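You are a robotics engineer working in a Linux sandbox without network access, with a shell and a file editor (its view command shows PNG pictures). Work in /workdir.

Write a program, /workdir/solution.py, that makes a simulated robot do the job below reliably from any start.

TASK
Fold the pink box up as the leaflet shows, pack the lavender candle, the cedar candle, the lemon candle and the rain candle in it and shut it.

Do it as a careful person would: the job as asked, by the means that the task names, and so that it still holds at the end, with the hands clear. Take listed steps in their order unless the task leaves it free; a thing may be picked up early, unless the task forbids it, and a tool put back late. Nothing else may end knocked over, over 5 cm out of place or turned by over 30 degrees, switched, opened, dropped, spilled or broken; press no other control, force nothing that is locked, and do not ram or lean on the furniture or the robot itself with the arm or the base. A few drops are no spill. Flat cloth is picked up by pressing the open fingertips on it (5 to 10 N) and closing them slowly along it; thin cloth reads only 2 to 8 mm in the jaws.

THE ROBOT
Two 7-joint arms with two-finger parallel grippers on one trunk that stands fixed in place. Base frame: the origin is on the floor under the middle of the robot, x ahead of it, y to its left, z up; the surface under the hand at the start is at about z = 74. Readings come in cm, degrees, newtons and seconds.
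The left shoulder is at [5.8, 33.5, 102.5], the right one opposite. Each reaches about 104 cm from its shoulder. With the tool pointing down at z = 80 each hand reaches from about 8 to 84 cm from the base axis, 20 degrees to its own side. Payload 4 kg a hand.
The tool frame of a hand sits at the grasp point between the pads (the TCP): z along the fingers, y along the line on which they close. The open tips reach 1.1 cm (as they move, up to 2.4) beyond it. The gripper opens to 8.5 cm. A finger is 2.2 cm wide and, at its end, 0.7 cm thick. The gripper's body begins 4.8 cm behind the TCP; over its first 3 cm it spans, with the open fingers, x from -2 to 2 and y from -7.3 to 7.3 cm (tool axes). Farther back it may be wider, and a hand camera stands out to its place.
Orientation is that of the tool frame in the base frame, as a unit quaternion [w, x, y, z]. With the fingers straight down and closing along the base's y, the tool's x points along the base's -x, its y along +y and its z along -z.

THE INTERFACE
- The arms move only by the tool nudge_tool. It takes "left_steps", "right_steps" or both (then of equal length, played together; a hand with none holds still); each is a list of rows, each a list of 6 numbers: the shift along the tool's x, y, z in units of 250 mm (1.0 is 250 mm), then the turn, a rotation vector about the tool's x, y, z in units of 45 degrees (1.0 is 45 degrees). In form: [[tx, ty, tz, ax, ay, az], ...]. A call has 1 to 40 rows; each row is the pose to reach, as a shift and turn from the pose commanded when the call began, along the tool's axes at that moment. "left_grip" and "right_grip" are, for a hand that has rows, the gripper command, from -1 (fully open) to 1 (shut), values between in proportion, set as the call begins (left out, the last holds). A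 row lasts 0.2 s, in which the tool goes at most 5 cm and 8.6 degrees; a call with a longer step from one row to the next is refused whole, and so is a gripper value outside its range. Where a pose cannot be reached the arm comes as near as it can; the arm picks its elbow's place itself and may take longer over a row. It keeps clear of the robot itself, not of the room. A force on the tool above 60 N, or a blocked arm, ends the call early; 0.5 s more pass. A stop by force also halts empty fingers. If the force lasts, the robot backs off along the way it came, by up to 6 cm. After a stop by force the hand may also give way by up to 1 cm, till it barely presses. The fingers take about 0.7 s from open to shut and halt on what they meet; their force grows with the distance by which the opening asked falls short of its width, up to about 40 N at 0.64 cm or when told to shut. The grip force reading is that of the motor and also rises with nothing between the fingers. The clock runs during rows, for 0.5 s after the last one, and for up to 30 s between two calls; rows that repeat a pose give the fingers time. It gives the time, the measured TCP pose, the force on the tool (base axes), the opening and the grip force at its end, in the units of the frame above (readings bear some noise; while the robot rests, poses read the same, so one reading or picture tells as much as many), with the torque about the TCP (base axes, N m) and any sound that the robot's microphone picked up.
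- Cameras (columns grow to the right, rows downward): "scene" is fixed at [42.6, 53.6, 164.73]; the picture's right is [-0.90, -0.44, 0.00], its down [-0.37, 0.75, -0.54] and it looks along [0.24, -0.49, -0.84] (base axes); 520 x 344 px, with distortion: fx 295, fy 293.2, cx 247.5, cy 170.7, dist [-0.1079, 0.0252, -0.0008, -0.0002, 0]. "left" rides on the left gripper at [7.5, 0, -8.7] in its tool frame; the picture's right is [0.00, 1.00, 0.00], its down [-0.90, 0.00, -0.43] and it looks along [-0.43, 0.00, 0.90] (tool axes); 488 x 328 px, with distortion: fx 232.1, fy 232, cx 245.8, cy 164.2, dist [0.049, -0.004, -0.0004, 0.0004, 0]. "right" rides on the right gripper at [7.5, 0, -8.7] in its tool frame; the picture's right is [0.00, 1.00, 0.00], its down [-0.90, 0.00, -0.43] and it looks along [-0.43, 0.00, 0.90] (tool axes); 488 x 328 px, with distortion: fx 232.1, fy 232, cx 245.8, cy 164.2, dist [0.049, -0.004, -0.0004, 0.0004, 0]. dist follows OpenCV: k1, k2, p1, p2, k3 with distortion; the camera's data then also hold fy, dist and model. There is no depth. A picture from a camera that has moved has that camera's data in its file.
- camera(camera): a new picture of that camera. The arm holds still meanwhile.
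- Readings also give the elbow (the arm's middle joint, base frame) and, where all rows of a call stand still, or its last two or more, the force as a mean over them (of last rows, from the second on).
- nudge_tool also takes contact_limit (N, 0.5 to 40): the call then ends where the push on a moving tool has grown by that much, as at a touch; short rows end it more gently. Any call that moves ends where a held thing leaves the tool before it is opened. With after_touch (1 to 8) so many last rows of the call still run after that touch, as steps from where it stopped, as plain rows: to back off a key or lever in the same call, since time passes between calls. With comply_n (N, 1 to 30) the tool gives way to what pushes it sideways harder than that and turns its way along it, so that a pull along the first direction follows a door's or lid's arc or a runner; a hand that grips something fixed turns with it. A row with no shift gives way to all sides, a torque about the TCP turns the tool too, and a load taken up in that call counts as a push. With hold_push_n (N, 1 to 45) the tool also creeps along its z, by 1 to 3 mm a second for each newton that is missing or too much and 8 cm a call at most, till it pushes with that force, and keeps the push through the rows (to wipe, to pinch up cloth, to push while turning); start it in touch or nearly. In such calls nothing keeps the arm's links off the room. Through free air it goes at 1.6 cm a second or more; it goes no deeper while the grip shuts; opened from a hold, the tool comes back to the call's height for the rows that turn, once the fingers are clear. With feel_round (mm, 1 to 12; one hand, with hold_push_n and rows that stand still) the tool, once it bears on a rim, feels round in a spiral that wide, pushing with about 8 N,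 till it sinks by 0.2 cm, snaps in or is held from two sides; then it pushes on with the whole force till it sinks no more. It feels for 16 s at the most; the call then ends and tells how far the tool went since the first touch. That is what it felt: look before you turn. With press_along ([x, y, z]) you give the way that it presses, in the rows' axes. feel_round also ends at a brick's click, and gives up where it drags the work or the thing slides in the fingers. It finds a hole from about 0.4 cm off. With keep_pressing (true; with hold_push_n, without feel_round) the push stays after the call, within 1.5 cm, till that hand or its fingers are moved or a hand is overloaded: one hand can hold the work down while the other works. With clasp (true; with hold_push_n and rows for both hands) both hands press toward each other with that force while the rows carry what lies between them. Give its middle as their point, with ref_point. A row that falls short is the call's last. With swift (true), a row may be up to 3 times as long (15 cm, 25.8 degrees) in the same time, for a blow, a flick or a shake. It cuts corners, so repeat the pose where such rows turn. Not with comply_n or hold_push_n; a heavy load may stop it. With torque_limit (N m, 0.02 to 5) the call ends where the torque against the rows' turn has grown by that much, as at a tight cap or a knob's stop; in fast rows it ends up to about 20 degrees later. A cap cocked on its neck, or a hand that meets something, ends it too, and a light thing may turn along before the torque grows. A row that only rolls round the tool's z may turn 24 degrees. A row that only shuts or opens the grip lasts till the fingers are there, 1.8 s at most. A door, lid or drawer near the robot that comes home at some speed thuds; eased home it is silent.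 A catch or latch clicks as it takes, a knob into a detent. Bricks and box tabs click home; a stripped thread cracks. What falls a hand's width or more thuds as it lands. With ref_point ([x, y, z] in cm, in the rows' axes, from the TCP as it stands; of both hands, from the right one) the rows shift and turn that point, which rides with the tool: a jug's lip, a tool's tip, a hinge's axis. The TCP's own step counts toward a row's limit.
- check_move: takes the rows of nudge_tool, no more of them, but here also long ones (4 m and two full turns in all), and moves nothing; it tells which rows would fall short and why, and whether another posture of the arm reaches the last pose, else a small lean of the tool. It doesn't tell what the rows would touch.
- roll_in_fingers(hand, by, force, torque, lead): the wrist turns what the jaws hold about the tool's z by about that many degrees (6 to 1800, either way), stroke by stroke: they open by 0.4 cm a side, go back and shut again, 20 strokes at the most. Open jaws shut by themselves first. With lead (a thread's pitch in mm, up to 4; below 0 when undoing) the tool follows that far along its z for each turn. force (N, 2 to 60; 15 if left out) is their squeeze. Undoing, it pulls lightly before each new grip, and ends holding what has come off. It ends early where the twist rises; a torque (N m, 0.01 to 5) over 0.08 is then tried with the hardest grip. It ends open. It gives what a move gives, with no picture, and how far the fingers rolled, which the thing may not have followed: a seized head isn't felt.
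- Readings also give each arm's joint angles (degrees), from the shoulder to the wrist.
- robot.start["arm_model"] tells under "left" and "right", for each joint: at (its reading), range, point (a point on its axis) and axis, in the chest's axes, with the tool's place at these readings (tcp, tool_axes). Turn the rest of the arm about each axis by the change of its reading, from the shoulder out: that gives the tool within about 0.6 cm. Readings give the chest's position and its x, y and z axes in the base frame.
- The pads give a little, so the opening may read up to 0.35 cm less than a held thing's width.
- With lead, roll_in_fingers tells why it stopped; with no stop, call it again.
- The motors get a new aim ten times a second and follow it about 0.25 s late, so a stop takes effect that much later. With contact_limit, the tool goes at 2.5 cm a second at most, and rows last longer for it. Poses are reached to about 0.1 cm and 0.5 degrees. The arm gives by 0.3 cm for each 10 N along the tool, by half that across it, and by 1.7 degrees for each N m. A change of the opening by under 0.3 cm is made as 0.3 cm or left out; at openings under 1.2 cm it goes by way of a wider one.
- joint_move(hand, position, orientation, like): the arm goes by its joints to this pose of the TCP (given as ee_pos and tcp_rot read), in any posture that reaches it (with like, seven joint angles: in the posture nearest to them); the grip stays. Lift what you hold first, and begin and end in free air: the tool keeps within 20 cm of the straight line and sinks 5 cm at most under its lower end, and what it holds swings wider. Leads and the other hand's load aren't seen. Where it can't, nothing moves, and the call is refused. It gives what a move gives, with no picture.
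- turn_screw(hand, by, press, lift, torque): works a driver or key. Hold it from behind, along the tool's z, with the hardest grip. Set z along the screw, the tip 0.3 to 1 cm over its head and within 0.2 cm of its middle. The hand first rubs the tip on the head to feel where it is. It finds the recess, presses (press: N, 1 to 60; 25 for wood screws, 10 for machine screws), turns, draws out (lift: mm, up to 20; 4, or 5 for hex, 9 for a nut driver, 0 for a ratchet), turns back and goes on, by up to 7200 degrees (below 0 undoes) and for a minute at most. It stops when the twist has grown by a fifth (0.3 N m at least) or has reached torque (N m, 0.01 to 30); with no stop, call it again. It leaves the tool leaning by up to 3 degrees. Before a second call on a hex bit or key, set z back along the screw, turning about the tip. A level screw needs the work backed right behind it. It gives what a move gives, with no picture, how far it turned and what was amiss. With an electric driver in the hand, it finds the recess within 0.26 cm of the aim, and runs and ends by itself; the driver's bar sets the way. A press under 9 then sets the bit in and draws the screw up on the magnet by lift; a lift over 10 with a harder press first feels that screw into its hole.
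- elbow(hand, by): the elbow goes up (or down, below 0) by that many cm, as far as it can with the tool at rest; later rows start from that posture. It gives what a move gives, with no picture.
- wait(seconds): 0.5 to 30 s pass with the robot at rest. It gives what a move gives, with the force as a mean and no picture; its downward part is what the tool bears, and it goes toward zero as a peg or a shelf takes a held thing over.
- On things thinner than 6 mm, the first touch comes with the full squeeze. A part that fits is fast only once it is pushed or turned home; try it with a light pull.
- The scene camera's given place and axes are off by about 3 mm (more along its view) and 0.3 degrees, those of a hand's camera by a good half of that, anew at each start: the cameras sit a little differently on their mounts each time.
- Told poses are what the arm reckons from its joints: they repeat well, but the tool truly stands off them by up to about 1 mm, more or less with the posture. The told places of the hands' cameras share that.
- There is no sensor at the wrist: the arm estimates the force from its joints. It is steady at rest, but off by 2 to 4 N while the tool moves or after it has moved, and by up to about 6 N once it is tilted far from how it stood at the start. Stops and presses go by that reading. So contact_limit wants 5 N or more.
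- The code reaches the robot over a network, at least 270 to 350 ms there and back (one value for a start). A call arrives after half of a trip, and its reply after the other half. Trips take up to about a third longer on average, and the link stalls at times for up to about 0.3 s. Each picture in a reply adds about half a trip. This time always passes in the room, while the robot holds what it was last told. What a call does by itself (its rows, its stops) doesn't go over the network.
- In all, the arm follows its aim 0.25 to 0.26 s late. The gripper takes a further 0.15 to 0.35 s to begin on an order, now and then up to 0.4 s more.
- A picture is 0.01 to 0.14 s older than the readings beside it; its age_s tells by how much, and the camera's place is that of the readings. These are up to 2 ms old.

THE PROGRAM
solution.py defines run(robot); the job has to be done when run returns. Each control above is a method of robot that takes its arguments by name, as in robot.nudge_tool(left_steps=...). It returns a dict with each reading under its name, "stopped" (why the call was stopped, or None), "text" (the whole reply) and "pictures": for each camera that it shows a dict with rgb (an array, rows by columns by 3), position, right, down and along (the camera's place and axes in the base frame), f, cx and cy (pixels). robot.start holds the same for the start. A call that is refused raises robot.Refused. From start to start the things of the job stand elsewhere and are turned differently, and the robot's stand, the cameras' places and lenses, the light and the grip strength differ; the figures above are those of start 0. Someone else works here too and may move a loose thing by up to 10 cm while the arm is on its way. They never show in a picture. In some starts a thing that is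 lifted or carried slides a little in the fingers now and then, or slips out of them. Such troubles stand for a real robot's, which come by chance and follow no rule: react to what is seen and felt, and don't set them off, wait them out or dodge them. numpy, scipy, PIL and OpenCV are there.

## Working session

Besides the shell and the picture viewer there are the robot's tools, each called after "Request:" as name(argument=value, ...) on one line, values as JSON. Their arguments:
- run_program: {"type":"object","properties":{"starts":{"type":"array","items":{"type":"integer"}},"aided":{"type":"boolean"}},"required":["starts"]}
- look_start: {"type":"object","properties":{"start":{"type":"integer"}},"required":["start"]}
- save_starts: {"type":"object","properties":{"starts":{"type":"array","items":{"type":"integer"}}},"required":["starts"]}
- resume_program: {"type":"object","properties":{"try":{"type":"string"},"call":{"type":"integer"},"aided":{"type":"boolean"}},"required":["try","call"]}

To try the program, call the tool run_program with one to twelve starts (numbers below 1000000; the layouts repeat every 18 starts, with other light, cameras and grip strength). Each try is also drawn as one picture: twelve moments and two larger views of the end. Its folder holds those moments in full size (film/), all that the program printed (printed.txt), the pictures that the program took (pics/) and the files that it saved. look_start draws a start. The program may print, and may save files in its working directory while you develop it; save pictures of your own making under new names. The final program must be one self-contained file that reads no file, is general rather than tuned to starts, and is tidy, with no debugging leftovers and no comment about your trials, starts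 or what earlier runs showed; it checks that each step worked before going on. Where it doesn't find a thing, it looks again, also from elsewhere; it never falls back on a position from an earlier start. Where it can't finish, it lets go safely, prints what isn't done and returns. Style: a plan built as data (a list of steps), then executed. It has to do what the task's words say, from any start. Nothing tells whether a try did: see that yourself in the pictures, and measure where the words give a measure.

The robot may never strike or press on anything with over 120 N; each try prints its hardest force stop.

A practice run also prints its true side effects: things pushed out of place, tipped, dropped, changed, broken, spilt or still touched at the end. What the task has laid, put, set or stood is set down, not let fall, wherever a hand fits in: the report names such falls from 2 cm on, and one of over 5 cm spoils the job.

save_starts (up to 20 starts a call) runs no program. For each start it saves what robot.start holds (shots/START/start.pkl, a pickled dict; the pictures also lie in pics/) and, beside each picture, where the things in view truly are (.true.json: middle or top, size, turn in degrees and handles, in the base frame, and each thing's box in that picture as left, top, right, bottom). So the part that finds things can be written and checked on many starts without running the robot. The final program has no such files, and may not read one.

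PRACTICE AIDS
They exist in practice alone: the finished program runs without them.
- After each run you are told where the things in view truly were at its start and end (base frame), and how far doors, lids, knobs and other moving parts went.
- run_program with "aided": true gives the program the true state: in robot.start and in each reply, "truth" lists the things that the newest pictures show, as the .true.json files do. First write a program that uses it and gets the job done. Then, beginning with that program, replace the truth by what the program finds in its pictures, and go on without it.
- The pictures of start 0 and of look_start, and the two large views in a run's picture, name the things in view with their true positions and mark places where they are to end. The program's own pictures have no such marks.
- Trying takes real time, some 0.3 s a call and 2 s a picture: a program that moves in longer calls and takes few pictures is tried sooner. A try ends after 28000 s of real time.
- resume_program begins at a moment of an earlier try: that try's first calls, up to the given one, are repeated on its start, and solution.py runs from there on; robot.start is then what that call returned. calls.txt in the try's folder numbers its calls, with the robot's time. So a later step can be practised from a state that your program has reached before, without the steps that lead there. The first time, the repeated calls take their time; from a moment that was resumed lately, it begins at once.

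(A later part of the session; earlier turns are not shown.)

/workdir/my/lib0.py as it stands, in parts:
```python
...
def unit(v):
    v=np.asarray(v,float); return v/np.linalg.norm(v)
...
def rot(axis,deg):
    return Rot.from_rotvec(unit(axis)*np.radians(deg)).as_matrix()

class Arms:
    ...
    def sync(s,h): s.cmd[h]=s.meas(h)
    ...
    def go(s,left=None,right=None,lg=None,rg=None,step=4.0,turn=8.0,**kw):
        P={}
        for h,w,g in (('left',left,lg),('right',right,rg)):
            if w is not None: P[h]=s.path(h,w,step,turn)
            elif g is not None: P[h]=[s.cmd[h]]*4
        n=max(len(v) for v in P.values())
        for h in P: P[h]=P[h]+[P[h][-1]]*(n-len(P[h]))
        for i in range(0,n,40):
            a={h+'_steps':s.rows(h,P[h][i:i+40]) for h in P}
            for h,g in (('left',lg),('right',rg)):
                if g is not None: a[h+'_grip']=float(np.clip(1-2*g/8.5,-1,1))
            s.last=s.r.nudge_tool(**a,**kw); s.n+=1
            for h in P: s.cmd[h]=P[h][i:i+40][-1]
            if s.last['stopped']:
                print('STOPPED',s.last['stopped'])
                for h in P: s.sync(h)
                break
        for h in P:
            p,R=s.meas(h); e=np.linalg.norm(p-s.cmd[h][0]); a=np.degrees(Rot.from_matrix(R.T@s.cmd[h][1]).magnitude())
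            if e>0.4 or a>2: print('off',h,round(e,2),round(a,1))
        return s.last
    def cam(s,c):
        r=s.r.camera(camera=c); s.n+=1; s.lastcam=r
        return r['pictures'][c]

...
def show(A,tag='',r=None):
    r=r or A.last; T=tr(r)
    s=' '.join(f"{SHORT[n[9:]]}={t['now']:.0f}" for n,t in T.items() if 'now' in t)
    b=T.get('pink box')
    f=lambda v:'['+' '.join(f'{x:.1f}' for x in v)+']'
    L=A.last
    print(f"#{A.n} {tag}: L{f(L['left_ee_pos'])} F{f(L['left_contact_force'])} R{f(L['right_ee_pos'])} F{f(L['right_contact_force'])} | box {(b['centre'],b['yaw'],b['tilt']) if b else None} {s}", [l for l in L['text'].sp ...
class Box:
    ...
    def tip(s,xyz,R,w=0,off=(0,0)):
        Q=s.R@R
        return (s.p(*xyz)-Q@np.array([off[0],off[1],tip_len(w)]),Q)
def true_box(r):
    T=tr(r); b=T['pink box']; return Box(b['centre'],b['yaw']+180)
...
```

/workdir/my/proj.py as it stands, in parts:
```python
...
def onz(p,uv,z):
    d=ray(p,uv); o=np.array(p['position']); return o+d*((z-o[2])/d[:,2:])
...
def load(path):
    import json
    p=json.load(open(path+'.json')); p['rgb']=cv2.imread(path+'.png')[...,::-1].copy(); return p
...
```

View /workdir/my/z.png

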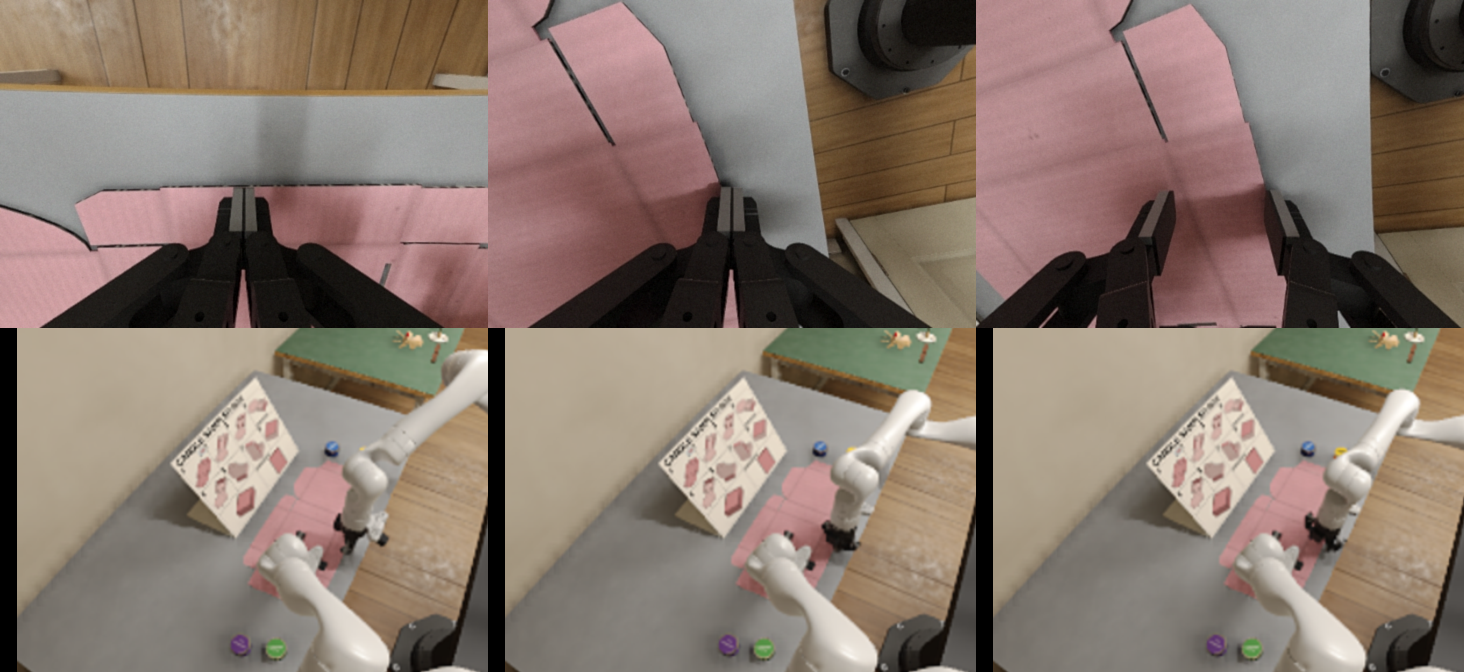

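```bash
cd /workdir; sed -i "s/if e>0.4 or a>2: print('off',h,round(e,2),round(a,1))/if e>1.0 or a>2: print('off',h,round(e,2),round(a,1),s.last[h+'_joint angles'],s.last['text'].split('chest axes')[1][60:])/" my/lib0.py
cat > my/e2.py <<'E'
def run(robot):
    A=Arms(robot)
    B=Box([66.9,6.4],0.8)
    RL=rot(X,-30)@rot(Y,-10)@D
    Rz=rot(Z,90)@D   # tool y -> -X, camera toward -Y
    p=A.cmd['right'][0]
    A.go(right=[(p,rot(Z,a)@D) for a in (-90,-180,-270)])
    A.go(left=[B.tip((0,4,10),RL),B.tip((0,4,1.5),RL)],right=[B.tip((-14.8,-3,8),Rz),B.tip((-14.8,-3,1),Rz)],lg=0,rg=0); show(A,'above')
    A.go(left=[B.tip((0,4,-0.5),RL)],step=0.2,contact_limit=10); show(A,'hold')
    p,R=A.cmd['left']
    A.go(left=[(p-[0,0,0.9],R)],step=0.1); show(A,'hold')
    for name,R,w,off,dz in (('back',Rz,0,(0,-0.7),0.02),('inner',rot(Y,-8)@Rz,5,(0,2.5),0.12)):
        B=true_box(A.last); B.R=rot(Z,0.8)
        A.go(right=[B.tip((-14.0,-3,3),R,w,off)],rg=w)
        A.go(right=[B.tip((-14.0,-3,dz),R,w,off)],step=0.5); show(A,name)
        for x in (-13.3,-13.1,-12.9,-12.7):
            A.go(right=[B.tip((x,-3,dz),R,w,off)]); show(A,f'x{x}')
        for a in (3,6,10,20,30):
            r=4.55
            A.go(right=[B.tip((-8.15-r*np.cos(np.radians(a)),-3,dz+r*np.sin(np.radians(a))),R,w,off)],step=0.3); show(A,f'a{a}')
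        A.cam('right')
        A.go(right=[B.tip((-14.5,-3,3),R,w,off)]); show(A,'rel')
E
cat my/lib0.py my/e2.py > solution.py
```

```text
(no output)
```

Request:
run_program(starts=[0], aided=true)

```text
start 0: the program ran to its end; ended at 46 s after 30 calls; force stops 0; side effects: sampler is still touched; picture: runs/006_start0/film.png
truly, at the start (base frame, cm): pink box middle [66.9, 6.4, 74.1], turned -179.0 degrees; lavender candle middle [66.6, 41.9, 75.7], turned 0.0 degrees; pink box inside top [66.9, 6.3, 74.3], turned -179.0 degrees; cedar candle middle [58.1, 38.6, 75.7], turned -152.0 degrees; lemon candle middle [62.7, -34.8, 75.7], turned -153.0 degrees; rain candle middle [74.3, -32.1, 75.7], turned 71.0 degrees; pink box right lid wing middle [57.5, -15.9, 74.1], turned to 0.0 degrees (shut 90.0, open 0.0); pink box right front ear middle [56.1, 17.6, 74.1], turned to -0.0 degrees (shut 90.0, open 0.0); pink box right back ear middle [56.3, -4.8, 74.1], turned to 0.0 degrees (shut 90.0, open 0.0); pink box lid middle [67.2, -15.5, 74.1], turned to 0.0 degrees (shut 90.0, open 0.0); pink box lid flap middle [67.3, -25.7, 74.1], turned to 0.0 degrees (shut 90.0, open 0.0); pink box inner wall middle [66.7, 23.4, 74.1], turned to -0.0 degrees (shut 90.0, open 0.0); pink box back wall middle [67.0, -4.8, 74.1], turned to -0.0 degrees (shut 90.0, open 0.0); pink box wall top middle [66.8, 20.6, 74.1], turned to -0.0 degrees (shut 90.0, open 0.0); pink box front wall middle [66.8, 17.7, 74.1], turned to -0.0 degrees (shut 90.0, open 0.0); pink box right side middle [56.2, 6.3, 74.1], turned to -0.0 degrees (shut 90.0, open 0.0)
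truly, at the end (base frame, cm): pink box middle [67.0, 6.4, 74.1], turned -179.0 degrees; lavender candle middle [66.6, 41.9, 75.7], turned 0.0 degrees; pink box inside top [67.0, 6.3, 74.3], turned -179.0 degrees; cedar candle middle [58.1, 38.6, 75.7], turned -152.0 degrees; lemon candle middle [62.7, -34.8, 75.7], turned -153.0 degrees; rain candle middle [74.3, -32.1, 75.7], turned 71.0 degrees; pink box right side middle [56.3, 6.3, 74.1], turned to 0.0 degrees (shut 90.0, open 0.0); pink box front wall middle [66.8, 17.7, 74.1], turned to 0.0 degrees (shut 90.0, open 0.0); pink box wall top middle [66.8, 20.5, 74.2], turned to -0.0 degrees (shut 90.0, open 0.0); pink box right back ear middle [56.4, -4.9, 74.2], turned to 0.0 degrees (shut 90.0, open 0.0); pink box inner wall middle [66.8, 23.4, 74.2], turned to -0.0 degrees (shut 90.0, open 0.0); pink box right front ear middle [56.1, 17.6, 74.2], turned to 0.0 degrees (shut 90.0, open 0.0); pink box left side middle [77.7, 6.5, 74.2], turned to 0.0 degrees (shut 90.0, open 0.0); pink box left front ear middle [77.6, 17.8, 74.2], turned to 0.0 degrees (shut 90.0, open 0.0); pink box back wall middle [67.1, -4.8, 74.1], turned to 0.0 degrees (shut 90.0, open 0.0); pink box left back ear middle [77.8, -4.6, 74.2], turned to 0.0 degrees (shut 90.0, open 0.0)
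truly, parts that move: pink box right lid wing turns from 90 (shut) to 0 (open) degrees: 0 at the start, 0 to 0 on the way, 0 at the end; pink box right front ear turns from 90 (shut) to 0 (open) degrees: -0 at the start, -0 to -0 on the way, 0 at the end; pink box right back ear turns from 90 (shut) to 0 (open) degrees: 0 at the start, 0 to 0 on the way, 0 at the end; pink box lid turns from 90 (shut) to 0 (open) degrees: 0 at the start, 0 to 0 on the way, 0 at the end; pink box lid flap turns from 90 (shut) to 0 (open) degrees: 0 at the start, 0 to 0 on the way, 0 at the end; pink box inner wall turns from 90 (shut) to 0 (open) degrees: -0 at the start, -0 to -0 on the way, -0 at the end; pink box back wall turns from 90 (shut) to 0 (open) degrees: -0 at the start, -0 to -0 on the way, 0 at the end; pink box wall top turns from 90 (shut) to 0 (open) degrees: -0 at the start, -0 to -0 on the way, -0 at the end
-0 FW=0 nBE=0 WT=-0 IW=-0 nFE=0 fS=0 fFE=0 BW=0 nW=0 []
#14 a20: L[66.4 11.6 76.6] F[-4.0 4.1 14.0] R[53.8 3.2 78.0] F[-0.1 -0.2 -1.9] | box ([67.0, 6.4, 74.1], -179.0, 0) nS=-0 FW=0 nBE=0 WT=-0 IW=-0 nFE=0 fS=0 fFE=0 BW=0 nW=0 []
#15 a30: L[66.4 11.6 76.6] F[-4.1 4.1 14.0] R[54.1 3.1 78.8] F[-0.6 1.7 -1.2] | box ([67.0, 6.4, 74.1], -179.0, 0) nS=-0 FW=0 WT=-0 nBE=0 IW=-0 nFE=0 fS=0 fFE=0 BW=0 nW=0 []
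#17 rel: L[66.5 11.6 76.6] F[-3.7 3.9 13.5] R[51.6 3.1 79.4] F[0.8 0.0 0.0] | box ([67.0, 6.4, 74.1], -179.0, 0) FW=0 nS=-0 WT=-0 nBE=0 IW=-0 nFE=0 fS=0 fFE=0 BW=0 fBE=0 []
#19 inner: L[66.5 11.6 76.6] F[-4.1 4.2 14.1] R[55.2 3.2 76.6] F[0.2 0.9 -1.0] | box ([67.0, 6.4, 74.1], -179.0, 0) nS=0 FW=0 nBE=0 WT=-0 IW=-0 nFE=0 fS=0 fFE=0 BW=0 nW=0 []
#20 x-13.3: L[66.5 11.6 76.6] F[-4.1 4.1 14.1] R[55.8 3.2 76.5] F[-0.1 0.9 -2.1] | box ([67.0, 6.4, 74.1], -179.0, 0) nS=0 FW=0 nBE=0 WT=-0 IW=-0 nFE=0 fS=0 fFE=0 BW=0 nW=0 []
#21 x-13.1: L[66.5 11.6 76.6] F[-3.9 4.0 14.0] R[56.0 3.2 76.7] F[0.0 1.3 -1.7] | box ([67.0, 6.4, 74.1], -179.0, 0) nS=-0 FW=0 nBE=0 WT=-0 IW=-0 nFE=0 fS=0 fFE=0 BW=0 nW=0 []
#22 x-12.9: L[66.5 11.6 76.6] F[-3.9 4.0 13.8] R[56.2 3.2 76.7] F[-1.6 0.7 1.0] | box ([67.0, 6.4, 74.1], -179.0, 0) nS=-0 FW=0 nBE=0 WT=-0 IW=-0 nFE=0 fS=0 fFE=0 BW=0 nW=0 []
#23 x-12.7: L[66.5 11.6 76.6] F[-3.8 4.1 13.9] R[56.3 3.2 76.7] F[-2.8 0.6 1.9] | box ([67.0, 6.4, 74.1], -179.0, 0) nS=-0 FW=0 nBE=0 WT=-0 IW=-0 nFE=0 fS=0 fFE=0 BW=0 nW=0 []
#24 a3: L[66.5 11.6 76.6] F[-3.9 4.1 13.9] R[56.4 3.2 76.8] F[-0.9 1.2 -0.6] | box ([67.0, 6.4, 74.1], -179.0, 0) nS=-0 FW=0 nBE=0 WT=-0 IW=-0 nFE=0 fS=0 fFE=0 BW=0 nW=0 []
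#25 a6: L[66.5 11.6 76.6] F[-3.8 4.0 13.9] R[56.5 3.2 77.0] F[-1.3 0.4 -1.0] | box ([67.0, 6.4, 74.1], -179.0, 0) nS=-0 FW=0 nBE=0 WT=-0 IW=-0 nFE=0 fS=0 fFE=0 BW=0 nW=0 []
#26 a10: L[66.5 11.6 76.6] F[-3.8 4.0 13.8] R[56.6 3.2 77.3] F[-0.6 1.0 -0.6] | box ([67.0, 6.4, 74.1], -179.0, 0) nS=-0 FW=0 nBE=0 WT=-0 IW=-0 nFE=0 fS=0 fFE=0 BW=0 nW=0 []
#27 a20: L[66.5 11.6 76.6] F[-3.8 4.0 13.8] R[56.8 3.2 78.2] F[-0.9 1.6 -0.3] | box ([67.0, 6.4, 74.1], -179.0, 0) nS=-0 FW=0 nBE=0 WT=-0 IW=-0 nFE=0 fS=0 fFE=0 BW=0 nW=0 []
#28 a30: L[66.5 11.6 76.6] F[-3.8 4.0 13.8] R[57.1 3.2 78.9] F[-0.5 1.1 -1.6] | box ([67.0, 6.4, 74.1], -179.0, 0) nS=-0 FW=0 WT=-0 nBE=0 IW=-0 nFE=0 fS=0 fFE=0 BW=0 nW=0 []
#30 rel: L[66.5 11.6 76.6] F[-3.9 4.0 13.9] R[54.7 3.2 79.5] F[-0.5 -0.3 -1.2] | box ([67.0, 6.4, 74.1], -179.0, 0) nS=-0 FW=0 WT=-0 nBE=0 IW=-0 nFE=0 fS=0 fFE=0 BW=0 fBE=0 []
```

```bash
cd /workdir; cut -c1-200 $(ls -d runs/* | tail -1)/printed.txt | head -16
```

```text
#2 above: L[66.4 11.6 77.5] F[-0.8 2.5 -0.8] R[52.1 3.1 77.4] F[0.4 1.2 -0.1] | box ([66.9, 6.4, 74.1], -179.0, 0) nS=-0 FW=-0 WT=-0 nBE=0 IW=-0 nFE=-0 fS=-0 fFE=-0 BW=-0 nW=0 []
STOPPED stopped in row 9 (left hand): the force on the tool changed by as much as was asked; the commanded pose now lies on the row's line, as far along as the tool got
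#3 hold: L[66.4 11.6 76.7] F[-1.2 3.8 2.1] R[52.1 3.1 77.4] F[0.1 1.0 0.3] | box ([66.9, 6.4, 74.1], -179.0, 0) nS=0 FW=0 WT=-0 nBE=0 IW=-0 nFE=0 fS=0 fFE=0 BW=-0 fBE=0 []
#4 hold: L[66.4 11.6 76.6] F[-4.4 4.3 13.9] R[52.0 3.1 77.4] F[0.2 0.9 0.3] | box ([66.9, 6.4, 74.1], -179.0, 0) nS=0 FW=0 WT=-0 nBE=0 IW=-0 nFE=0 fS=0 fFE=0 BW=0 fBE=0 []
#6 back: L[66.4 11.6 76.6] F[-4.3 4.3 14.3] R[52.2 3.2 76.5] F[-0.8 -0.5 0.5] | box ([66.9, 6.4, 74.1], -179.0, 0) nS=0 FW=0 WT=-0 nBE=0 IW=-0 nFE=0 fS=0 fFE=0 BW=0 nW=0 []
#7 x-13.3: L[66.4 11.6 76.6] F[-4.3 4.3 14.2] R[52.8 3.1 76.5] F[-1.9 -0.3 -0.1] | box ([66.9, 6.4, 74.1], -179.0, 0) nS=0 FW=0 nBE=0 WT=-0 IW=-0 nFE=0 fS=0 fFE=0 BW=0 nW=0 []
#8 x-13.1: L[66.4 11.6 76.6] F[-4.2 4.2 14.0] R[53.1 3.1 76.4] F[-1.8 0.2 -0.2] | box ([66.9, 6.4, 74.1], -179.0, 0) nS=0 FW=0 nBE=0 WT=-0 IW=-0 nFE=0 fS=0 fFE=0 BW=0 nW=0 []
#9 x-12.9: L[66.4 11.6 76.6] F[-4.2 4.2 14.0] R[53.3 3.2 76.7] F[-2.8 0.6 1.5] | box ([66.9, 6.4, 74.1], -179.0, 0) nS=-0 FW=0 nBE=0 WT=-0 IW=-0 nFE=0 fS=0 fFE=0 BW=0 nW=0 []
#10 x-12.7: L[66.4 11.6 76.6] F[-4.0 4.1 14.0] R[53.4 3.2 76.7] F[-3.6 0.8 3.4] | box ([66.9, 6.4, 74.1], -179.0, 0) nS=-0 FW=0 nBE=0 WT=-0 IW=-0 nFE=0 fS=0 fFE=0 BW=0 nW=0 []
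#11 a3: L[66.4 11.6 76.6] F[-4.2 4.2 13.9] R[53.5 3.1 76.7] F[-0.4 0.1 0.1] | box ([66.9, 6.4, 74.1], -179.0, 0) nS=-0 FW=0 nBE=0 WT=-0 IW=-0 nFE=0 fS=0 fFE=0 BW=0 nW=0 []
#12 a6: L[66.4 11.6 76.6] F[-4.2 4.2 13.9] R[53.5 3.2 77.0] F[-0.2 0.9 -1.2] | box ([66.9, 6.4, 74.1], -179.0, 0) nS=-0 FW=0 nBE=0 WT=-0 IW=-0 nFE=0 fS=0 fFE=0 BW=0 nW=0 []
#13 a10: L[66.4 11.6 76.6] F[-4.1 4.1 14.0] R[53.5 3.2 77.2] F[0.3 -0.3 -1.5] | box ([66.9, 6.4, 74.1], -179.0, 0) nS=-0 FW=0 nBE=0 WT=-0 IW=-0 nFE=0 fS=0 fFE=0 BW=0 nW=0 []
#14 a20: L[66.4 11.6 76.6] F[-4.0 4.1 14.0] R[53.8 3.2 78.0] F[-0.1 -0.2 -1.9] | box ([67.0, 6.4, 74.1], -179.0, 0) nS=-0 FW=0 nBE=0 WT=-0 IW=-0 nFE=0 fS=0 fFE=0 BW=0 nW=0 []
#15 a30: L[66.4 11.6 76.6] F[-4.1 4.1 14.0] R[54.1 3.1 78.8] F[-0.6 1.7 -1.2] | box ([67.0, 6.4, 74.1], -179.0, 0) nS=-0 FW=0 WT=-0 nBE=0 IW=-0 nFE=0 fS=0 fFE=0 BW=0 nW=0 []
#17 rel: L[66.5 11.6 76.6] F[-3.7 3.9 13.5] R[51.6 3.1 79.4] F[0.8 0.0 0.0] | box ([67.0, 6.4, 74.1], -179.0, 0) FW=0 nS=-0 WT=-0 nBE=0 IW=-0 nFE=0 fS=0 fFE=0 BW=0 fBE=0 []
#19 inner: L[66.5 11.6 76.6] F[-4.1 4.2 14.1] R[55.2 3.2 76.6] F[0.2 0.9 -1.0] | box ([67.0, 6.4, 74.1], -179.0, 0) nS=0 FW=0 nBE=0 WT=-0 IW=-0 nFE=0 fS=0 fFE=0 BW=0 nW=0 []
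```

```bash
cd /workdir; python3 -c "
import sys; sys.path.insert(0,'my')
from proj import *
p=load('runs/005_start0/pics/019_right')
print(onz(p,[[20,88],[244,94],[470,96]],74))
"
cat > my/e3.py <<'E'
D2=rot(Z,180)@D
def run(robot):
    A=Arms(robot)
    B=Box([66.9,6.4],0.8)
    p=A.cmd['right'][0]; q=A.cmd['left'][0]
    A.go(right=[(p,rot(Z,a)@D) for a in (-90,-180)],left=[(q,rot(Z,a)@D) for a in (90,180)])
    A.go(left=[B.tip((0,-3,10),D2,8.5),B.tip((0,-3,1),D2,8.5)],right=[([40,-25,100],D2)],rg=0); show(A,'above')
    A.go(left=[B.tip((0,-3,-0.5),D2,8.5)],step=0.2,contact_limit=8); show(A,'hold')
    p,R=A.cmd['left']
    A.go(left=[(p-[0,0,0.2],R)],step=0.1); show(A,'hold')
    A.go(left=[(p-[9.5,0,0.2],R)],step=0.7); show(A,'slid')
    A.go(left=[(p-[9.5,0,-4],R)],step=2); show(A,'up')
    A.cam('scene'); A.last=A.lastcam
    B=true_box(A.last)
    RL=rot(X,-30)@rot(Y,-20)@D2
    A.go(left=[B.tip((2,4,4),RL),B.tip((2,4,1),RL)],lg=0)
    A.go(left=[B.tip((2,4,-0.5),RL)],step=0.2,contact_limit=8); show(A,'hold')
    p,R=A.cmd['left']
    A.go(left=[(p-[0,0,0.8],R)],step=0.1); show(A,'hold')
    R=rot(X,15)@rot(Y,-65)@D2
    A.go(right=[B.tip((-18,-3,8),R),B.tip((-18,-3,-2),R),B.tip((-12,-3,-2),R)]); show(A,'below')
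    A.cam('scene'); A.cam('right')
    for a in (10,20,40,60,90,110,130):
        path=[]
        for b in np.linspace(0,a,6):
            t=np.radians(b); r=4.0; d=np.array([-np.cos(t),0,np.sin(t)]); n=np.array([np.sin(t),0,np.cos(t)])
            path.append(B.tip(np.array([-8.15,-3,0.13])+r*d-1.3*n,R))
        A.go(right=path,step=0.7); show(A,f'push {a}')
        A.last=robot.wait(seconds=1); show(A,'1s')
        A.go(right=path[::-1],step=1.5); show(A,f'released')
        A.last=robot.wait(seconds=10); show(A,'10s')
    A.cam('scene'); A.cam('right')
E
cat my/lib0.py my/e3.py > solution.py
```

```text
[[48.49189094 -8.85519933 74.        ]
 [48.52855884  3.12295927 74.        ]
 [48.64655464 15.39209549 74.        ]]
```

Request:
run_program(starts=[0], aided=true)

```text
start 0: the program ran to its end; ended at 160 s after 43 calls; force stops 0; side effects: sampler is still touched; picture: runs/007_start0/film.png
truly, at the start (base frame, cm): pink box middle [66.9, 6.4, 74.1], turned -179.0 degrees; lavender candle middle [66.6, 41.9, 75.7], turned 0.0 degrees; pink box inside top [66.9, 6.3, 74.3], turned -179.0 degrees; cedar candle middle [58.1, 38.6, 75.7], turned -152.0 degrees; lemon candle middle [62.7, -34.8, 75.7], turned -153.0 degrees; rain candle middle [74.3, -32.1, 75.7], turned 71.0 degrees; pink box right lid wing middle [57.5, -15.9, 74.1], turned to 0.0 degrees (shut 90.0, open 0.0); pink box right front ear middle [56.1, 17.6, 74.1], turned to -0.0 degrees (shut 90.0, open 0.0); pink box right back ear middle [56.3, -4.8, 74.1], turned to 0.0 degrees (shut 90.0, open 0.0); pink box lid middle [67.2, -15.5, 74.1], turned to 0.0 degrees (shut 90.0, open 0.0); pink box lid flap middle [67.3, -25.7, 74.1], turned to 0.0 degrees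 (shut 90.0, open 0.0); pink box inner wall middle [66.7, 23.4, 74.1], turned to -0.0 degrees (shut 90.0, open 0.0); pink box back wall middle [67.0, -4.8, 74.1], turned to -0.0 degrees (shut 90.0, open 0.0); pink box wall top middle [66.8, 20.6, 74.1], turned to -0.0 degrees (shut 90.0, open 0.0); pink box front wall middle [66.8, 17.7, 74.1], turned to -0.0 degrees (shut 90.0, open 0.0); pink box right side middle [56.2, 6.3, 74.1], turned to -0.0 degrees (shut 90.0, open 0.0)
truly, at the end (base frame, cm): pink box middle [60.0, 6.3, 74.1], turned -178.0 degrees; lavender candle middle [66.6, 41.9, 75.7], turned 0.0 degrees; pink box inside top [60.0, 6.1, 74.3], turned -178.0 degrees; cedar candle middle [58.1, 38.6, 75.7], turned -152.0 degrees; lemon candle middle [62.7, -34.8, 75.7], turned -153.0 degrees; rain candle middle [74.3, -32.1, 75.7], turned 71.0 degrees; pink box front wall middle [59.5, 17.5, 74.1], turned to 0.0 degrees (shut 90.0, open 0.0); pink box wall top middle [59.4, 20.4, 74.1], turned to 0.0 degrees (shut 90.0, open 0.0); pink box left side middle [70.7, 6.7, 74.2], turned to 0.0 degrees (shut 90.0, open 0.0); pink box left front ear middle [70.2, 18.0, 74.2], turned to -0.0 degrees (shut 90.0, open 0.0); pink box inner wall middle [59.3, 23.3, 74.1], turned to -0.0 degrees (shut 90.0, open 0.0); pink box right side middle [49.3, 5.9, 74.2], turned to 0.0 degrees (shut 90.0, open 0.0); pink box right front ear middle [48.9, 17.1, 74.2], turned to 0.0 degrees (shut 90.0, open 0.0); pink box right back ear middle [49.8, -5.3, 74.2], turned to 0.0 degrees (shut 90.0, open 0.0); pink box back wall middle [60.5, -4.9, 74.1], turned to 0.0 degrees (shut 90.0, open 0.0); pink box left back ear middle [71.2, -4.4, 74.2], turned to 0.0 degrees (shut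 90.0, open 0.0)
truly, parts that move: pink box right lid wing turns from 90 (shut) to 0 (open) degrees: 0 at the start, 0 to 0 on the way, 0 at the end; pink box right front ear turns from 90 (shut) to 0 (open) degrees: -0 at the start, -0 to -0 on the way, 0 at the end; pink box right back ear turns from 90 (shut) to 0 (open) degrees: 0 at the start, 0 to 0 on the way, 0 at the end; pink box lid turns from 90 (shut) to 0 (open) degrees: 0 at the start, 0 to 0 on the way, -0 at the end; pink box lid flap turns from 90 (shut) to 0 (open) degrees: 0 at the start, 0 to 0 on the way, 0 at the end; pink box inner wall turns from 90 (shut) to 0 (open) degrees: -0 at the start, -0 to -0 on the way, -0 at the end; pink box back wall turns from 90 (shut) to 0 (open) degrees: -0 at the start, -0 to -0 on the way, 0 at the end; pink box wall top turns from 90 (shut) to 0 (open) degrees: -0 at the start, -0 to -0 on the way, 0 at the end
5, 58.5, -55.7, 129.6, 115.7, 101.6, -170.2] 
#22 push 90: L[60.9 11.6 76.6] F[-3.6 4.0 13.5] R[42.8 1.9 89.6] F[-2.4 1.7 -0.5] | box ([60.0, 6.3, 74.1], -178.0, 0) FW=0 WT=0 fS=0 fFE=0 IW=-0 nS=0 nFE=0 BW=0 nBE=0 fBE=0 []
#22 1s: L[60.9 11.6 76.6] F[-3.4 3.9 13.3] R[42.7 1.9 89.5] F[-2.3 1.8 -0.6] | box ([60.0, 6.3, 74.1], -178.0, 0) FW=0 WT=0 fS=0 fFE=0 IW=-0 nS=0 nFE=0 BW=0 nBE=0 fBE=0 []
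off right 12.1 2.0 [38.0, 73.8, -59.7, 130.5, 119.8, 116.8, -175.0] 
#23 released: L[60.9 11.6 76.6] F[-3.5 3.8 13.5] R[39.8 1.8 84.4] F[-3.0 1.7 -1.1] | box ([60.0, 6.3, 74.1], -178.0, 0) FW=0 WT=0 fS=0 fFE=0 IW=-0 nS=0 nFE=0 nBE=0 BW=0 fBE=0 []
#23 10s: L[61.0 11.6 76.6] F[-3.3 3.7 13.1] R[39.8 1.8 84.3] F[-3.0 1.7 -1.2] | box ([60.0, 6.3, 74.1], -178.0, 0) FW=0 WT=0 fS=0 fFE=0 IW=-0 nS=0 nFE=0 nBE=0 BW=0 fBE=0 []
off right 11.92 2.1 [32.9, 58.7, -56.3, 128.7, 117.7, 100.7, -167.7] 
#24 push 110: L[61.0 11.6 76.6] F[-3.2 3.6 13.1] R[44.1 2.0 89.8] F[-2.8 2.4 -1.4] | box ([60.0, 6.3, 74.1], -178.0, 0) FW=0 WT=0 fS=0 fFE=0 IW=-0 nS=0 nFE=0 BW=0 nBE=0 fBE=0 []
#24 1s: L[61.0 11.6 76.6] F[-3.3 3.8 13.2] R[44.1 2.0 89.8] F[-2.8 2.4 -1.5] | box ([60.0, 6.3, 74.1], -178.0, 0) FW=0 WT=0 fS=0 fFE=0 IW=-0 nS=0 nFE=0 BW=0 nBE=0 fBE=0 []
off right 12.06 2.1 [38.0, 73.8, -59.7, 130.5, 119.9, 116.7, -174.9] 
#25 released: L[61.0 11.6 76.6] F[-3.3 3.7 13.2] R[39.8 1.8 84.3] F[-2.7 0.7 0.0] | box ([60.0, 6.3, 74.1], -178.0, 0) FW=0 WT=0 fS=0 fFE=0 IW=-0 nS=0 nFE=0 nBE=0 BW=0 fBE=0 []
#25 10s: L[61.0 11.6 76.6] F[-3.1 3.5 13.1] R[39.8 1.8 84.4] F[-2.6 0.8 -0.4] | box ([60.0, 6.3, 74.1], -178.0, 0) FW=0 WT=0 fS=0 fFE=-0 IW=-0 nS=0 nFE=0 nBE=0 BW=0 fBE=0 []
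off right 11.85 2.0 [31.6, 58.4, -54.4, 127.8, 119.7, 98.1, -166.7] 
#26 push 130: L[61.0 11.6 76.6] F[-3.1 3.6 13.1] R[45.6 2.0 89.4] F[-2.6 1.2 -1.1] | box ([60.0, 6.3, 74.1], -178.0, 0) FW=0 WT=0 fS=0 fFE=-0 IW=-0 nS=0 nFE=0 BW=0 nBE=0 fBE=0 []
#26 1s: L[61.0 11.6 76.6] F[-3.0 3.4 13.0] R[45.5 2.0 89.4] F[-2.6 1.2 -1.1] | box ([60.0, 6.3, 74.1], -178.0, 0) FW=0 WT=0 fS=0 fFE=-0 IW=-0 nS=0 nFE=0 BW=0 nBE=0 fBE=0 []
off right 12.11 2.1 [38.1, 73.9, -59.7, 130.6, 119.8, 116.8, -175.1] 
#27 released: L[61.0 11.6 76.6] F[-3.0 3.6 13.1] R[39.8 1.8 84.3] F[-3.3 1.0 -0.7] | box ([60.0, 6.3, 74.1], -178.0, 0) FW=0 WT=0 fS=0 fFE=-0 IW=-0 nS=0 nFE=0 nBE=0 BW=0 fBE=0 []
#27 10s: L[61.0 11.6 76.6] F[-2.7 3.4 12.9] R[39.8 1.8 84.4] F[-3.3 1.0 -0.7] | box ([60.0, 6.3, 74.1], -178.0, 0) FW=0 WT=0 fS=0 fFE=-0 IW=-0 nS=0 nFE=0 nBE=0 BW=0 fBE=0 []
```

```bash
cd /workdir; cut -c1-200 $(ls -d runs/* | tail -1)/printed.txt | head -28
```

```text
#2 above: L[66.9 3.4 76.1] F[0.5 0.6 -0.5] R[40.0 -25.0 100.0] F[-0.1 1.1 -0.3] | box ([66.9, 6.4, 74.1], -179.0, 0) BW=-0 nS=-0 fS=-0 nBE=0 fBE=0 FW=-0 WT=-0 nFE=-0 fFE=-0 LID=0 []
STOPPED stopped in row 8 (left hand): the force on the tool changed by as much as was asked; the commanded pose now lies on the row's line, as far along as the tool got
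#3 hold: L[67.0 3.3 75.4] F[-0.4 0.9 1.1] R[40.0 -25.0 100.0] F[-0.4 0.9 0.0] | box ([66.9, 6.4, 74.1], -179.0, 0) BW=0 nS=0 fS=0 nBE=0 fBE=0 FW=0 WT=-0 nFE=0 fFE=0 LID=-0 []
#4 hold: L[66.9 3.3 75.4] F[-1.3 1.1 4.0] R[40.0 -25.0 100.0] F[-0.4 0.9 0.0] | box ([66.9, 6.5, 74.1], -179.0, 0) BW=0 nS=0 fS=0 nBE=0 fBE=0 FW=0 WT=-0 nFE=0 fFE=0 LID=-0 []
#5 slid: L[57.5 3.3 75.4] F[3.4 2.0 4.7] R[40.0 -25.0 100.0] F[-0.5 0.8 0.0] | box ([59.9, 6.4, 74.1], -178.0, 0) nS=0 BW=-0 nBE=0 fS=0 FW=0 fBE=0 nFE=0 WT=0 LID=-0 fFE=0 []
#6 up: L[57.5 3.4 79.3] F[0.2 0.5 -0.6] R[40.0 -25.0 100.0] F[-0.5 0.8 0.0] | box ([59.9, 6.4, 74.2], -178.0, 0) nS=0 BW=0 nBE=0 fS=0 FW=0 fBE=0 nFE=0 WT=0 LID=-0 fFE=0 []
STOPPED stopped in row 5 (left hand): the force on the tool changed by as much as was asked; the commanded pose now lies on the row's line, as far along as the tool got
#9 hold: L[60.8 11.7 76.8] F[-1.5 2.8 1.8] R[40.0 -25.0 100.0] F[-0.1 1.3 0.0] | box ([59.9, 6.4, 74.1], -178.0, 0) FW=0 WT=0 fS=0 fFE=0 IW=0 nS=0 nFE=0 BW=-0 fBE=0 nBE=0 []
#10 hold: L[60.8 11.7 76.6] F[-5.3 4.8 13.9] R[40.0 -25.0 100.0] F[-0.1 1.4 0.0] | box ([59.9, 6.4, 74.1], -178.0, 0) FW=0 WT=0 fS=0 fFE=0 IW=0 nS=0 nFE=0 BW=0 fBE=0 nBE=0 []
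off right 12.13 2.1 [37.9, 75.3, -59.1, 130.3, 121.1, 117.3, -175.2] 
#11 below: L[60.9 11.7 76.6] F[-4.9 4.6 13.8] R[39.9 1.8 83.5] F[-2.5 1.7 -0.3] | box ([59.9, 6.4, 74.1], -178.0, 0) FW=0 WT=0 fS=0 fFE=0 IW=0 nS=0 nFE=0 nBE=0 BW=0 fBE=0 []
off right 12.09 2.1 [38.1, 72.5, -60.2, 130.8, 118.7, 116.2, -174.8] 
#14 push 10: L[60.9 11.7 76.6] F[-4.9 4.7 14.0] R[39.7 1.8 85.1] F[-2.0 2.5 -3.0] | box ([59.9, 6.4, 74.1], -178.0, 0) FW=0 WT=0 fS=0 fFE=0 IW=0 nS=0 nFE=0 nBE=0 BW=0 fBE=0 []
#14 1s: L[60.9 11.7 76.6] F[-4.9 4.6 14.0] R[39.7 1.8 85.1] F[-2.0 2.6 -3.0] | box ([59.9, 6.4, 74.1], -178.0, 0) FW=0 WT=0 fS=0 fFE=0 IW=0 nS=0 nFE=0 nBE=0 BW=0 fBE=0 []
off right 12.1 2.1 [38.2, 73.4, -59.2, 130.6, 119.7, 116.2, -175.3] 
#15 released: L[60.9 11.7 76.6] F[-4.8 4.6 13.9] R[39.8 1.8 84.4] F[-1.5 2.3 -1.7] | box ([59.9, 6.3, 74.1], -178.0, 0) FW=0 WT=0 fS=0 fFE=0 IW=0 nS=0 nFE=0 nBE=0 BW=0 fBE=0 []
#15 10s: L[60.9 11.7 76.6] F[-4.6 4.4 13.8] R[39.8 1.8 84.4] F[-1.5 2.2 -1.7] | box ([59.9, 6.3, 74.1], -178.0, 0) FW=0 WT=0 fS=0 fFE=0 IW=0 nS=0 nFE=0 nBE=0 BW=0 fBE=0 []
off right 12.06 2.0 [38.4, 70.5, -59.8, 131.0, 117.4, 114.7, -175.1] 
#16 push 20: L[60.9 11.7 76.6] F[-4.5 4.3 13.8] R[39.7 1.7 85.8] F[-1.7 1.4 -1.7] | box ([59.9, 6.3, 74.1], -178.0, 0) FW=0 WT=0 fS=0 fFE=0 IW=-0 nS=0 nFE=0 BW=0 nBE=0 fBE=0 []
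#16 1s: L[60.9 11.7 76.6] F[-4.5 4.3 13.7] R[39.7 1.7 85.8] F[-1.7 1.3 -1.8] | box ([59.9, 6.3, 74.1], -178.0, 0) FW=0 WT=0 fS=0 fFE=0 IW=-0 nS=0 nFE=0 BW=0 nBE=0 fBE=0 []
off right 12.07 2.1 [38.2, 73.4, -59.2, 130.6, 119.7, 116.2, -175.3] 
#17 released: L[60.9 11.6 76.6] F[-4.3 4.3 13.6] R[39.8 1.8 84.3] F[-3.8 1.6 -0.6] | box ([59.9, 6.3, 74.1], -178.0, 0) FW=0 WT=0 fS=0 fFE=0 IW=-0 nS=0 nFE=0 nBE=0 BW=0 fBE=0 []
#17 10s: L[60.9 11.7 76.6] F[-4.0 4.2 13.6] R[39.9 1.8 84.4] F[-3.9 1.6 -0.4] | box ([59.9, 6.3, 74.1], -178.0, 0) FW=0 WT=0 fS=0 fFE=0 IW=-0 nS=0 nFE=0 nBE=0 BW=0 fBE=0 []
off right 12.08 2.0 [38.9, 65.6, -58.0, 131.1, 115.1, 110.2, -175.0] 
#18 push 40: L[60.9 11.7 76.6] F[-3.9 4.0 13.5] R[40.0 1.7 87.3] F[-2.9 0.8 -0.9] | box ([59.9, 6.3, 74.1], -178.0, 0) FW=0 WT=0 fS=0 fFE=0 IW=-0 nS=0 nFE=0 BW=0 nBE=0 fBE=0 []
#18 1s: L[60.9 11.6 76.6] F[-3.9 4.0 13.5] R[40.0 1.7 87.3] F[-3.0 0.8 -0.8] | box ([59.9, 6.3, 74.1], -178.0, 0) FW=0 WT=0 fS=0 fFE=0 IW=-0 nS=0 nFE=0 BW=0 nBE=0 fBE=0 []
off right 12.09 2.1 [38.1, 73.7, -59.5, 130.6, 119.8, 116.6, -175.1] 
#19 released: L[60.9 11.6 76.6] F[-3.9 4.1 13.6] R[39.8 1.7 84.4] F[-3.8 3.2 -1.6] | box ([59.9, 6.3, 74.1], -178.0, 0) FW=0 WT=0 fS=0 fFE=0 IW=-0 nS=0 nFE=0 nBE=0 BW=0 fBE=0 []
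```

```bash
cd /workdir; cat > my/kin.py <<'E'
import numpy as np, pickle, sys
sys.path.insert(0,'/workdir/my')
from lib0 import *
S0=pickle.load(open('/workdir/shots/0/start.pkl','rb'))
CH=np.array([0,0,102.48])
def rod(a,t):
    K=np.array([[0,-a[2],a[1]],[a[2],0,-a[0]],[-a[1],a[0],0]]); return np.eye(3)+np.sin(t)*K+(1-np.cos(t))*K@K
class Kin:
    def __init__(s,h):
        m=S0['arm_model'][h]; s.at=np.radians(m['at']); s.rg=np.radians(m['range']); s.pt=np.array(m['point'])+CH
        s.ax=np.array([unit(a) for a in m['axis']]); s.tcp=np.array(m['tcp'])+CH; s.R=np.array(m['tool_axes']).T; s.h=h
    def fk(s,q):
        R=np.eye(3); t=np.zeros(3); P=[];Ax=[]
        for i in range(7):
            P.append(R@s.pt[i]+t); Ax.append(R@s.ax[i])
            Q=rod(s.ax[i],q[i]-s.at[i]); t=t+R@(s.pt[i]-Q@s.pt[i]); R=R@Q
        return R@s.tcp+t,R@s.R,np.array(P),np.array(Ax)
    def ik(s,p,R,q,it=40,pull=0.0):
        q=q.copy()
        for k in range(it):
            t,Q,P,Ax=s.fk(q)
            e=np.r_[(p-t)/30,Rot.from_matrix(R@Q.T).as_rotvec()]
            if np.linalg.norm(e)<1e-4 and (k>3 or not pull): break
            J=np.vstack([np.cross(Ax,t-P).T/30,Ax.T])
            free=np.ones(7)
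            for _ in range(2):
                Jf=J*free; Ji=Jf.T@np.linalg.inv(Jf@Jf.T+1e-3*np.eye(6)); dq=Ji@e
                if pull and k<4:
                    m=(q-s.rg.mean(1))/(np.diff(s.rg,axis=1)[:,0]/2); g=-pull*m**7
                    dq+=(np.eye(7)-Ji@Jf)@(g*free)
                hit=((q+dq<s.rg[:,0])|(q+dq>s.rg[:,1]))&(free>0)
                if not hit.any(): break
                free[hit]=0
            dq*=min(1,0.3/(np.abs(dq).max()+1e-9)); q=np.clip(q+dq,s.rg[:,0],s.rg[:,1])
        t,Q,P,Ax=s.fk(q)
        return q,np.linalg.norm(p-t),np.degrees(Rot.from_matrix(R@Q.T).magnitude())
    def follow(s,ways,q=None):
        q=s.at.copy() if q is None else q; out=[]
        p,R=s.fk(q)[:2]
        for w,W in ways:
            w=np.asarray(w,float); rv=Rot.from_matrix(R.T@W).as_rotvec(); n=int(max(np.linalg.norm(w-p)/3,np.linalg.norm(rv)/0.12))+1
            for i in range(1,n+1): q,e,a=s.ik(p+(w-p)*i/n,R@Rot.from_rotvec(rv*i/n).as_matrix(),q,10,0.1)
            out.append((q.copy(),e,a)); p,R=w,W
        return out
K={h:Kin(h) for h in ('left','right')}
if __name__=='__main__':
    for h,q in (('right',[38.0,73.8,-59.7,130.5,119.8,116.8,-175.0]),('left',[-21.7,68.8,-50.6,83.1,24.1,28.6,158.6])):
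        t,R,P,Ax=K[h].fk(np.radians(q)); print(t.round(1),R.round(2),P.round(1))
E
python3 my/kin.py; python3 -c "
import sys; sys.path.insert(0,'my')
from proj import *
p=load('shots/2/pics/000_scene')
print(onz(p,[[408,135],[426,143],[345,290]],74))
from PIL import Image
W=Image.new('RGB',(1500,1000))
W.paste(Image.open('shots/12/pics/000_scene.png').crop((100,0,250,170)).resize((750,850),Image.LANCZOS),(0,0))
W.paste(Image.open('shots/1/pics/000_scene.png').crop((60,100,210,270)).resize((750,850),Image.LANCZOS),(750,0))
W.save('my/z.png')
"
```

```text
[39.9  1.8 84.4] [[ 0.46  0.03  0.89]
 [-0.21 -0.97  0.14]
 [ 0.86 -0.25 -0.44]] [[  6.  -33.   89.6]
 [  6.3 -33.4 102.5]
 [ 22.6 -21.5 108.3]
 [ 38.2  -8.9 114.7]
 [ 21.   -4.6 103.8]
 [ 12.4  -2.5  98. ]
 [ 27.3  -0.2  90.6]]
[66.4 11.8 76.6] [[-0.98 -0.01  0.18]
 [-0.11  0.82 -0.56]
 [-0.14 -0.57 -0.81]] [[  6.   33.   89.6]
 [  5.8  33.5 102.5]
 [ 23.8  41.3 110.1]
 [ 42.   48.2 118.2]
 [ 54.5  35.5 107.3]
 [ 60.8  29.2 101.5]
 [ 63.9  19.8  88. ]]
[[ 15.63694002 -47.50336504  74.        ]
 [  6.13311544 -48.69423174  74.        ]
 [ 11.19920018  32.08614197  74.        ]]
```

View /workdir/my/z.png

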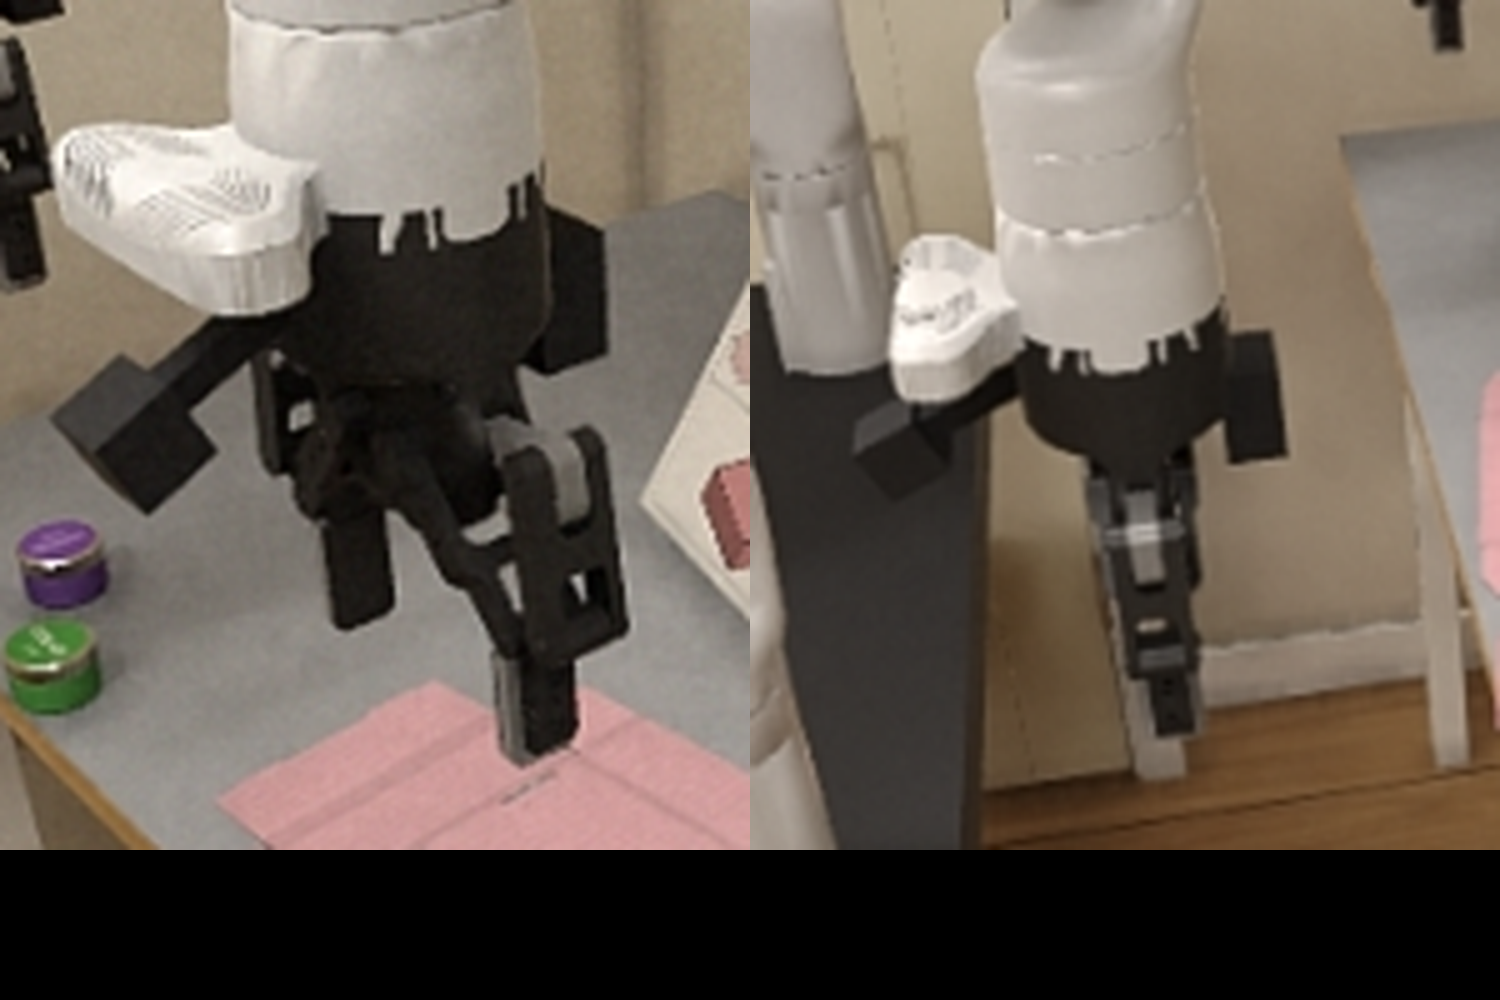

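```bash
cd /workdir; python3 - <<'E'
import re
s=open('my/lib0.py').read()
s=s.replace("s.last['text'].split('chest axes')[1][60:])","s.last['text'].split('chest axes')[1][60:])\n            if e>1.5 or a>4: s.sync(h)")
open('my/lib0.py','w').write(s)
s=open('my/e3.py').read()
s=s.replace("R=rot(X,15)@rot(Y,-65)@D2","R=rot(X,10)@rot(Y,-40)@D2")
s=s.replace("B.tip((-18,-3,-2),R),B.tip((-12,-3,-2),R)]","B.tip((-18,-3,-2),R),B.tip((-13,-3,-2),R)]")
s=s.replace("B.tip(np.array([-8.15,-3,0.13])+r*d-1.3*n,R)","B.tip(np.array([-8.15,-3,0.13])+r*d-0.15*n,R,0,(0.9,0))").replace("r=4.0","r=4.4")
s=s.replace("A.go(right=path[::-1],step=1.5)","A.go(right=path[::-1]+[B.tip((-13,-3,-2),R)],step=1.5)")
open('my/e3.py','w').write(s)
E
cat my/lib0.py my/e3.py > solution.py
```

```text
(no output)
```

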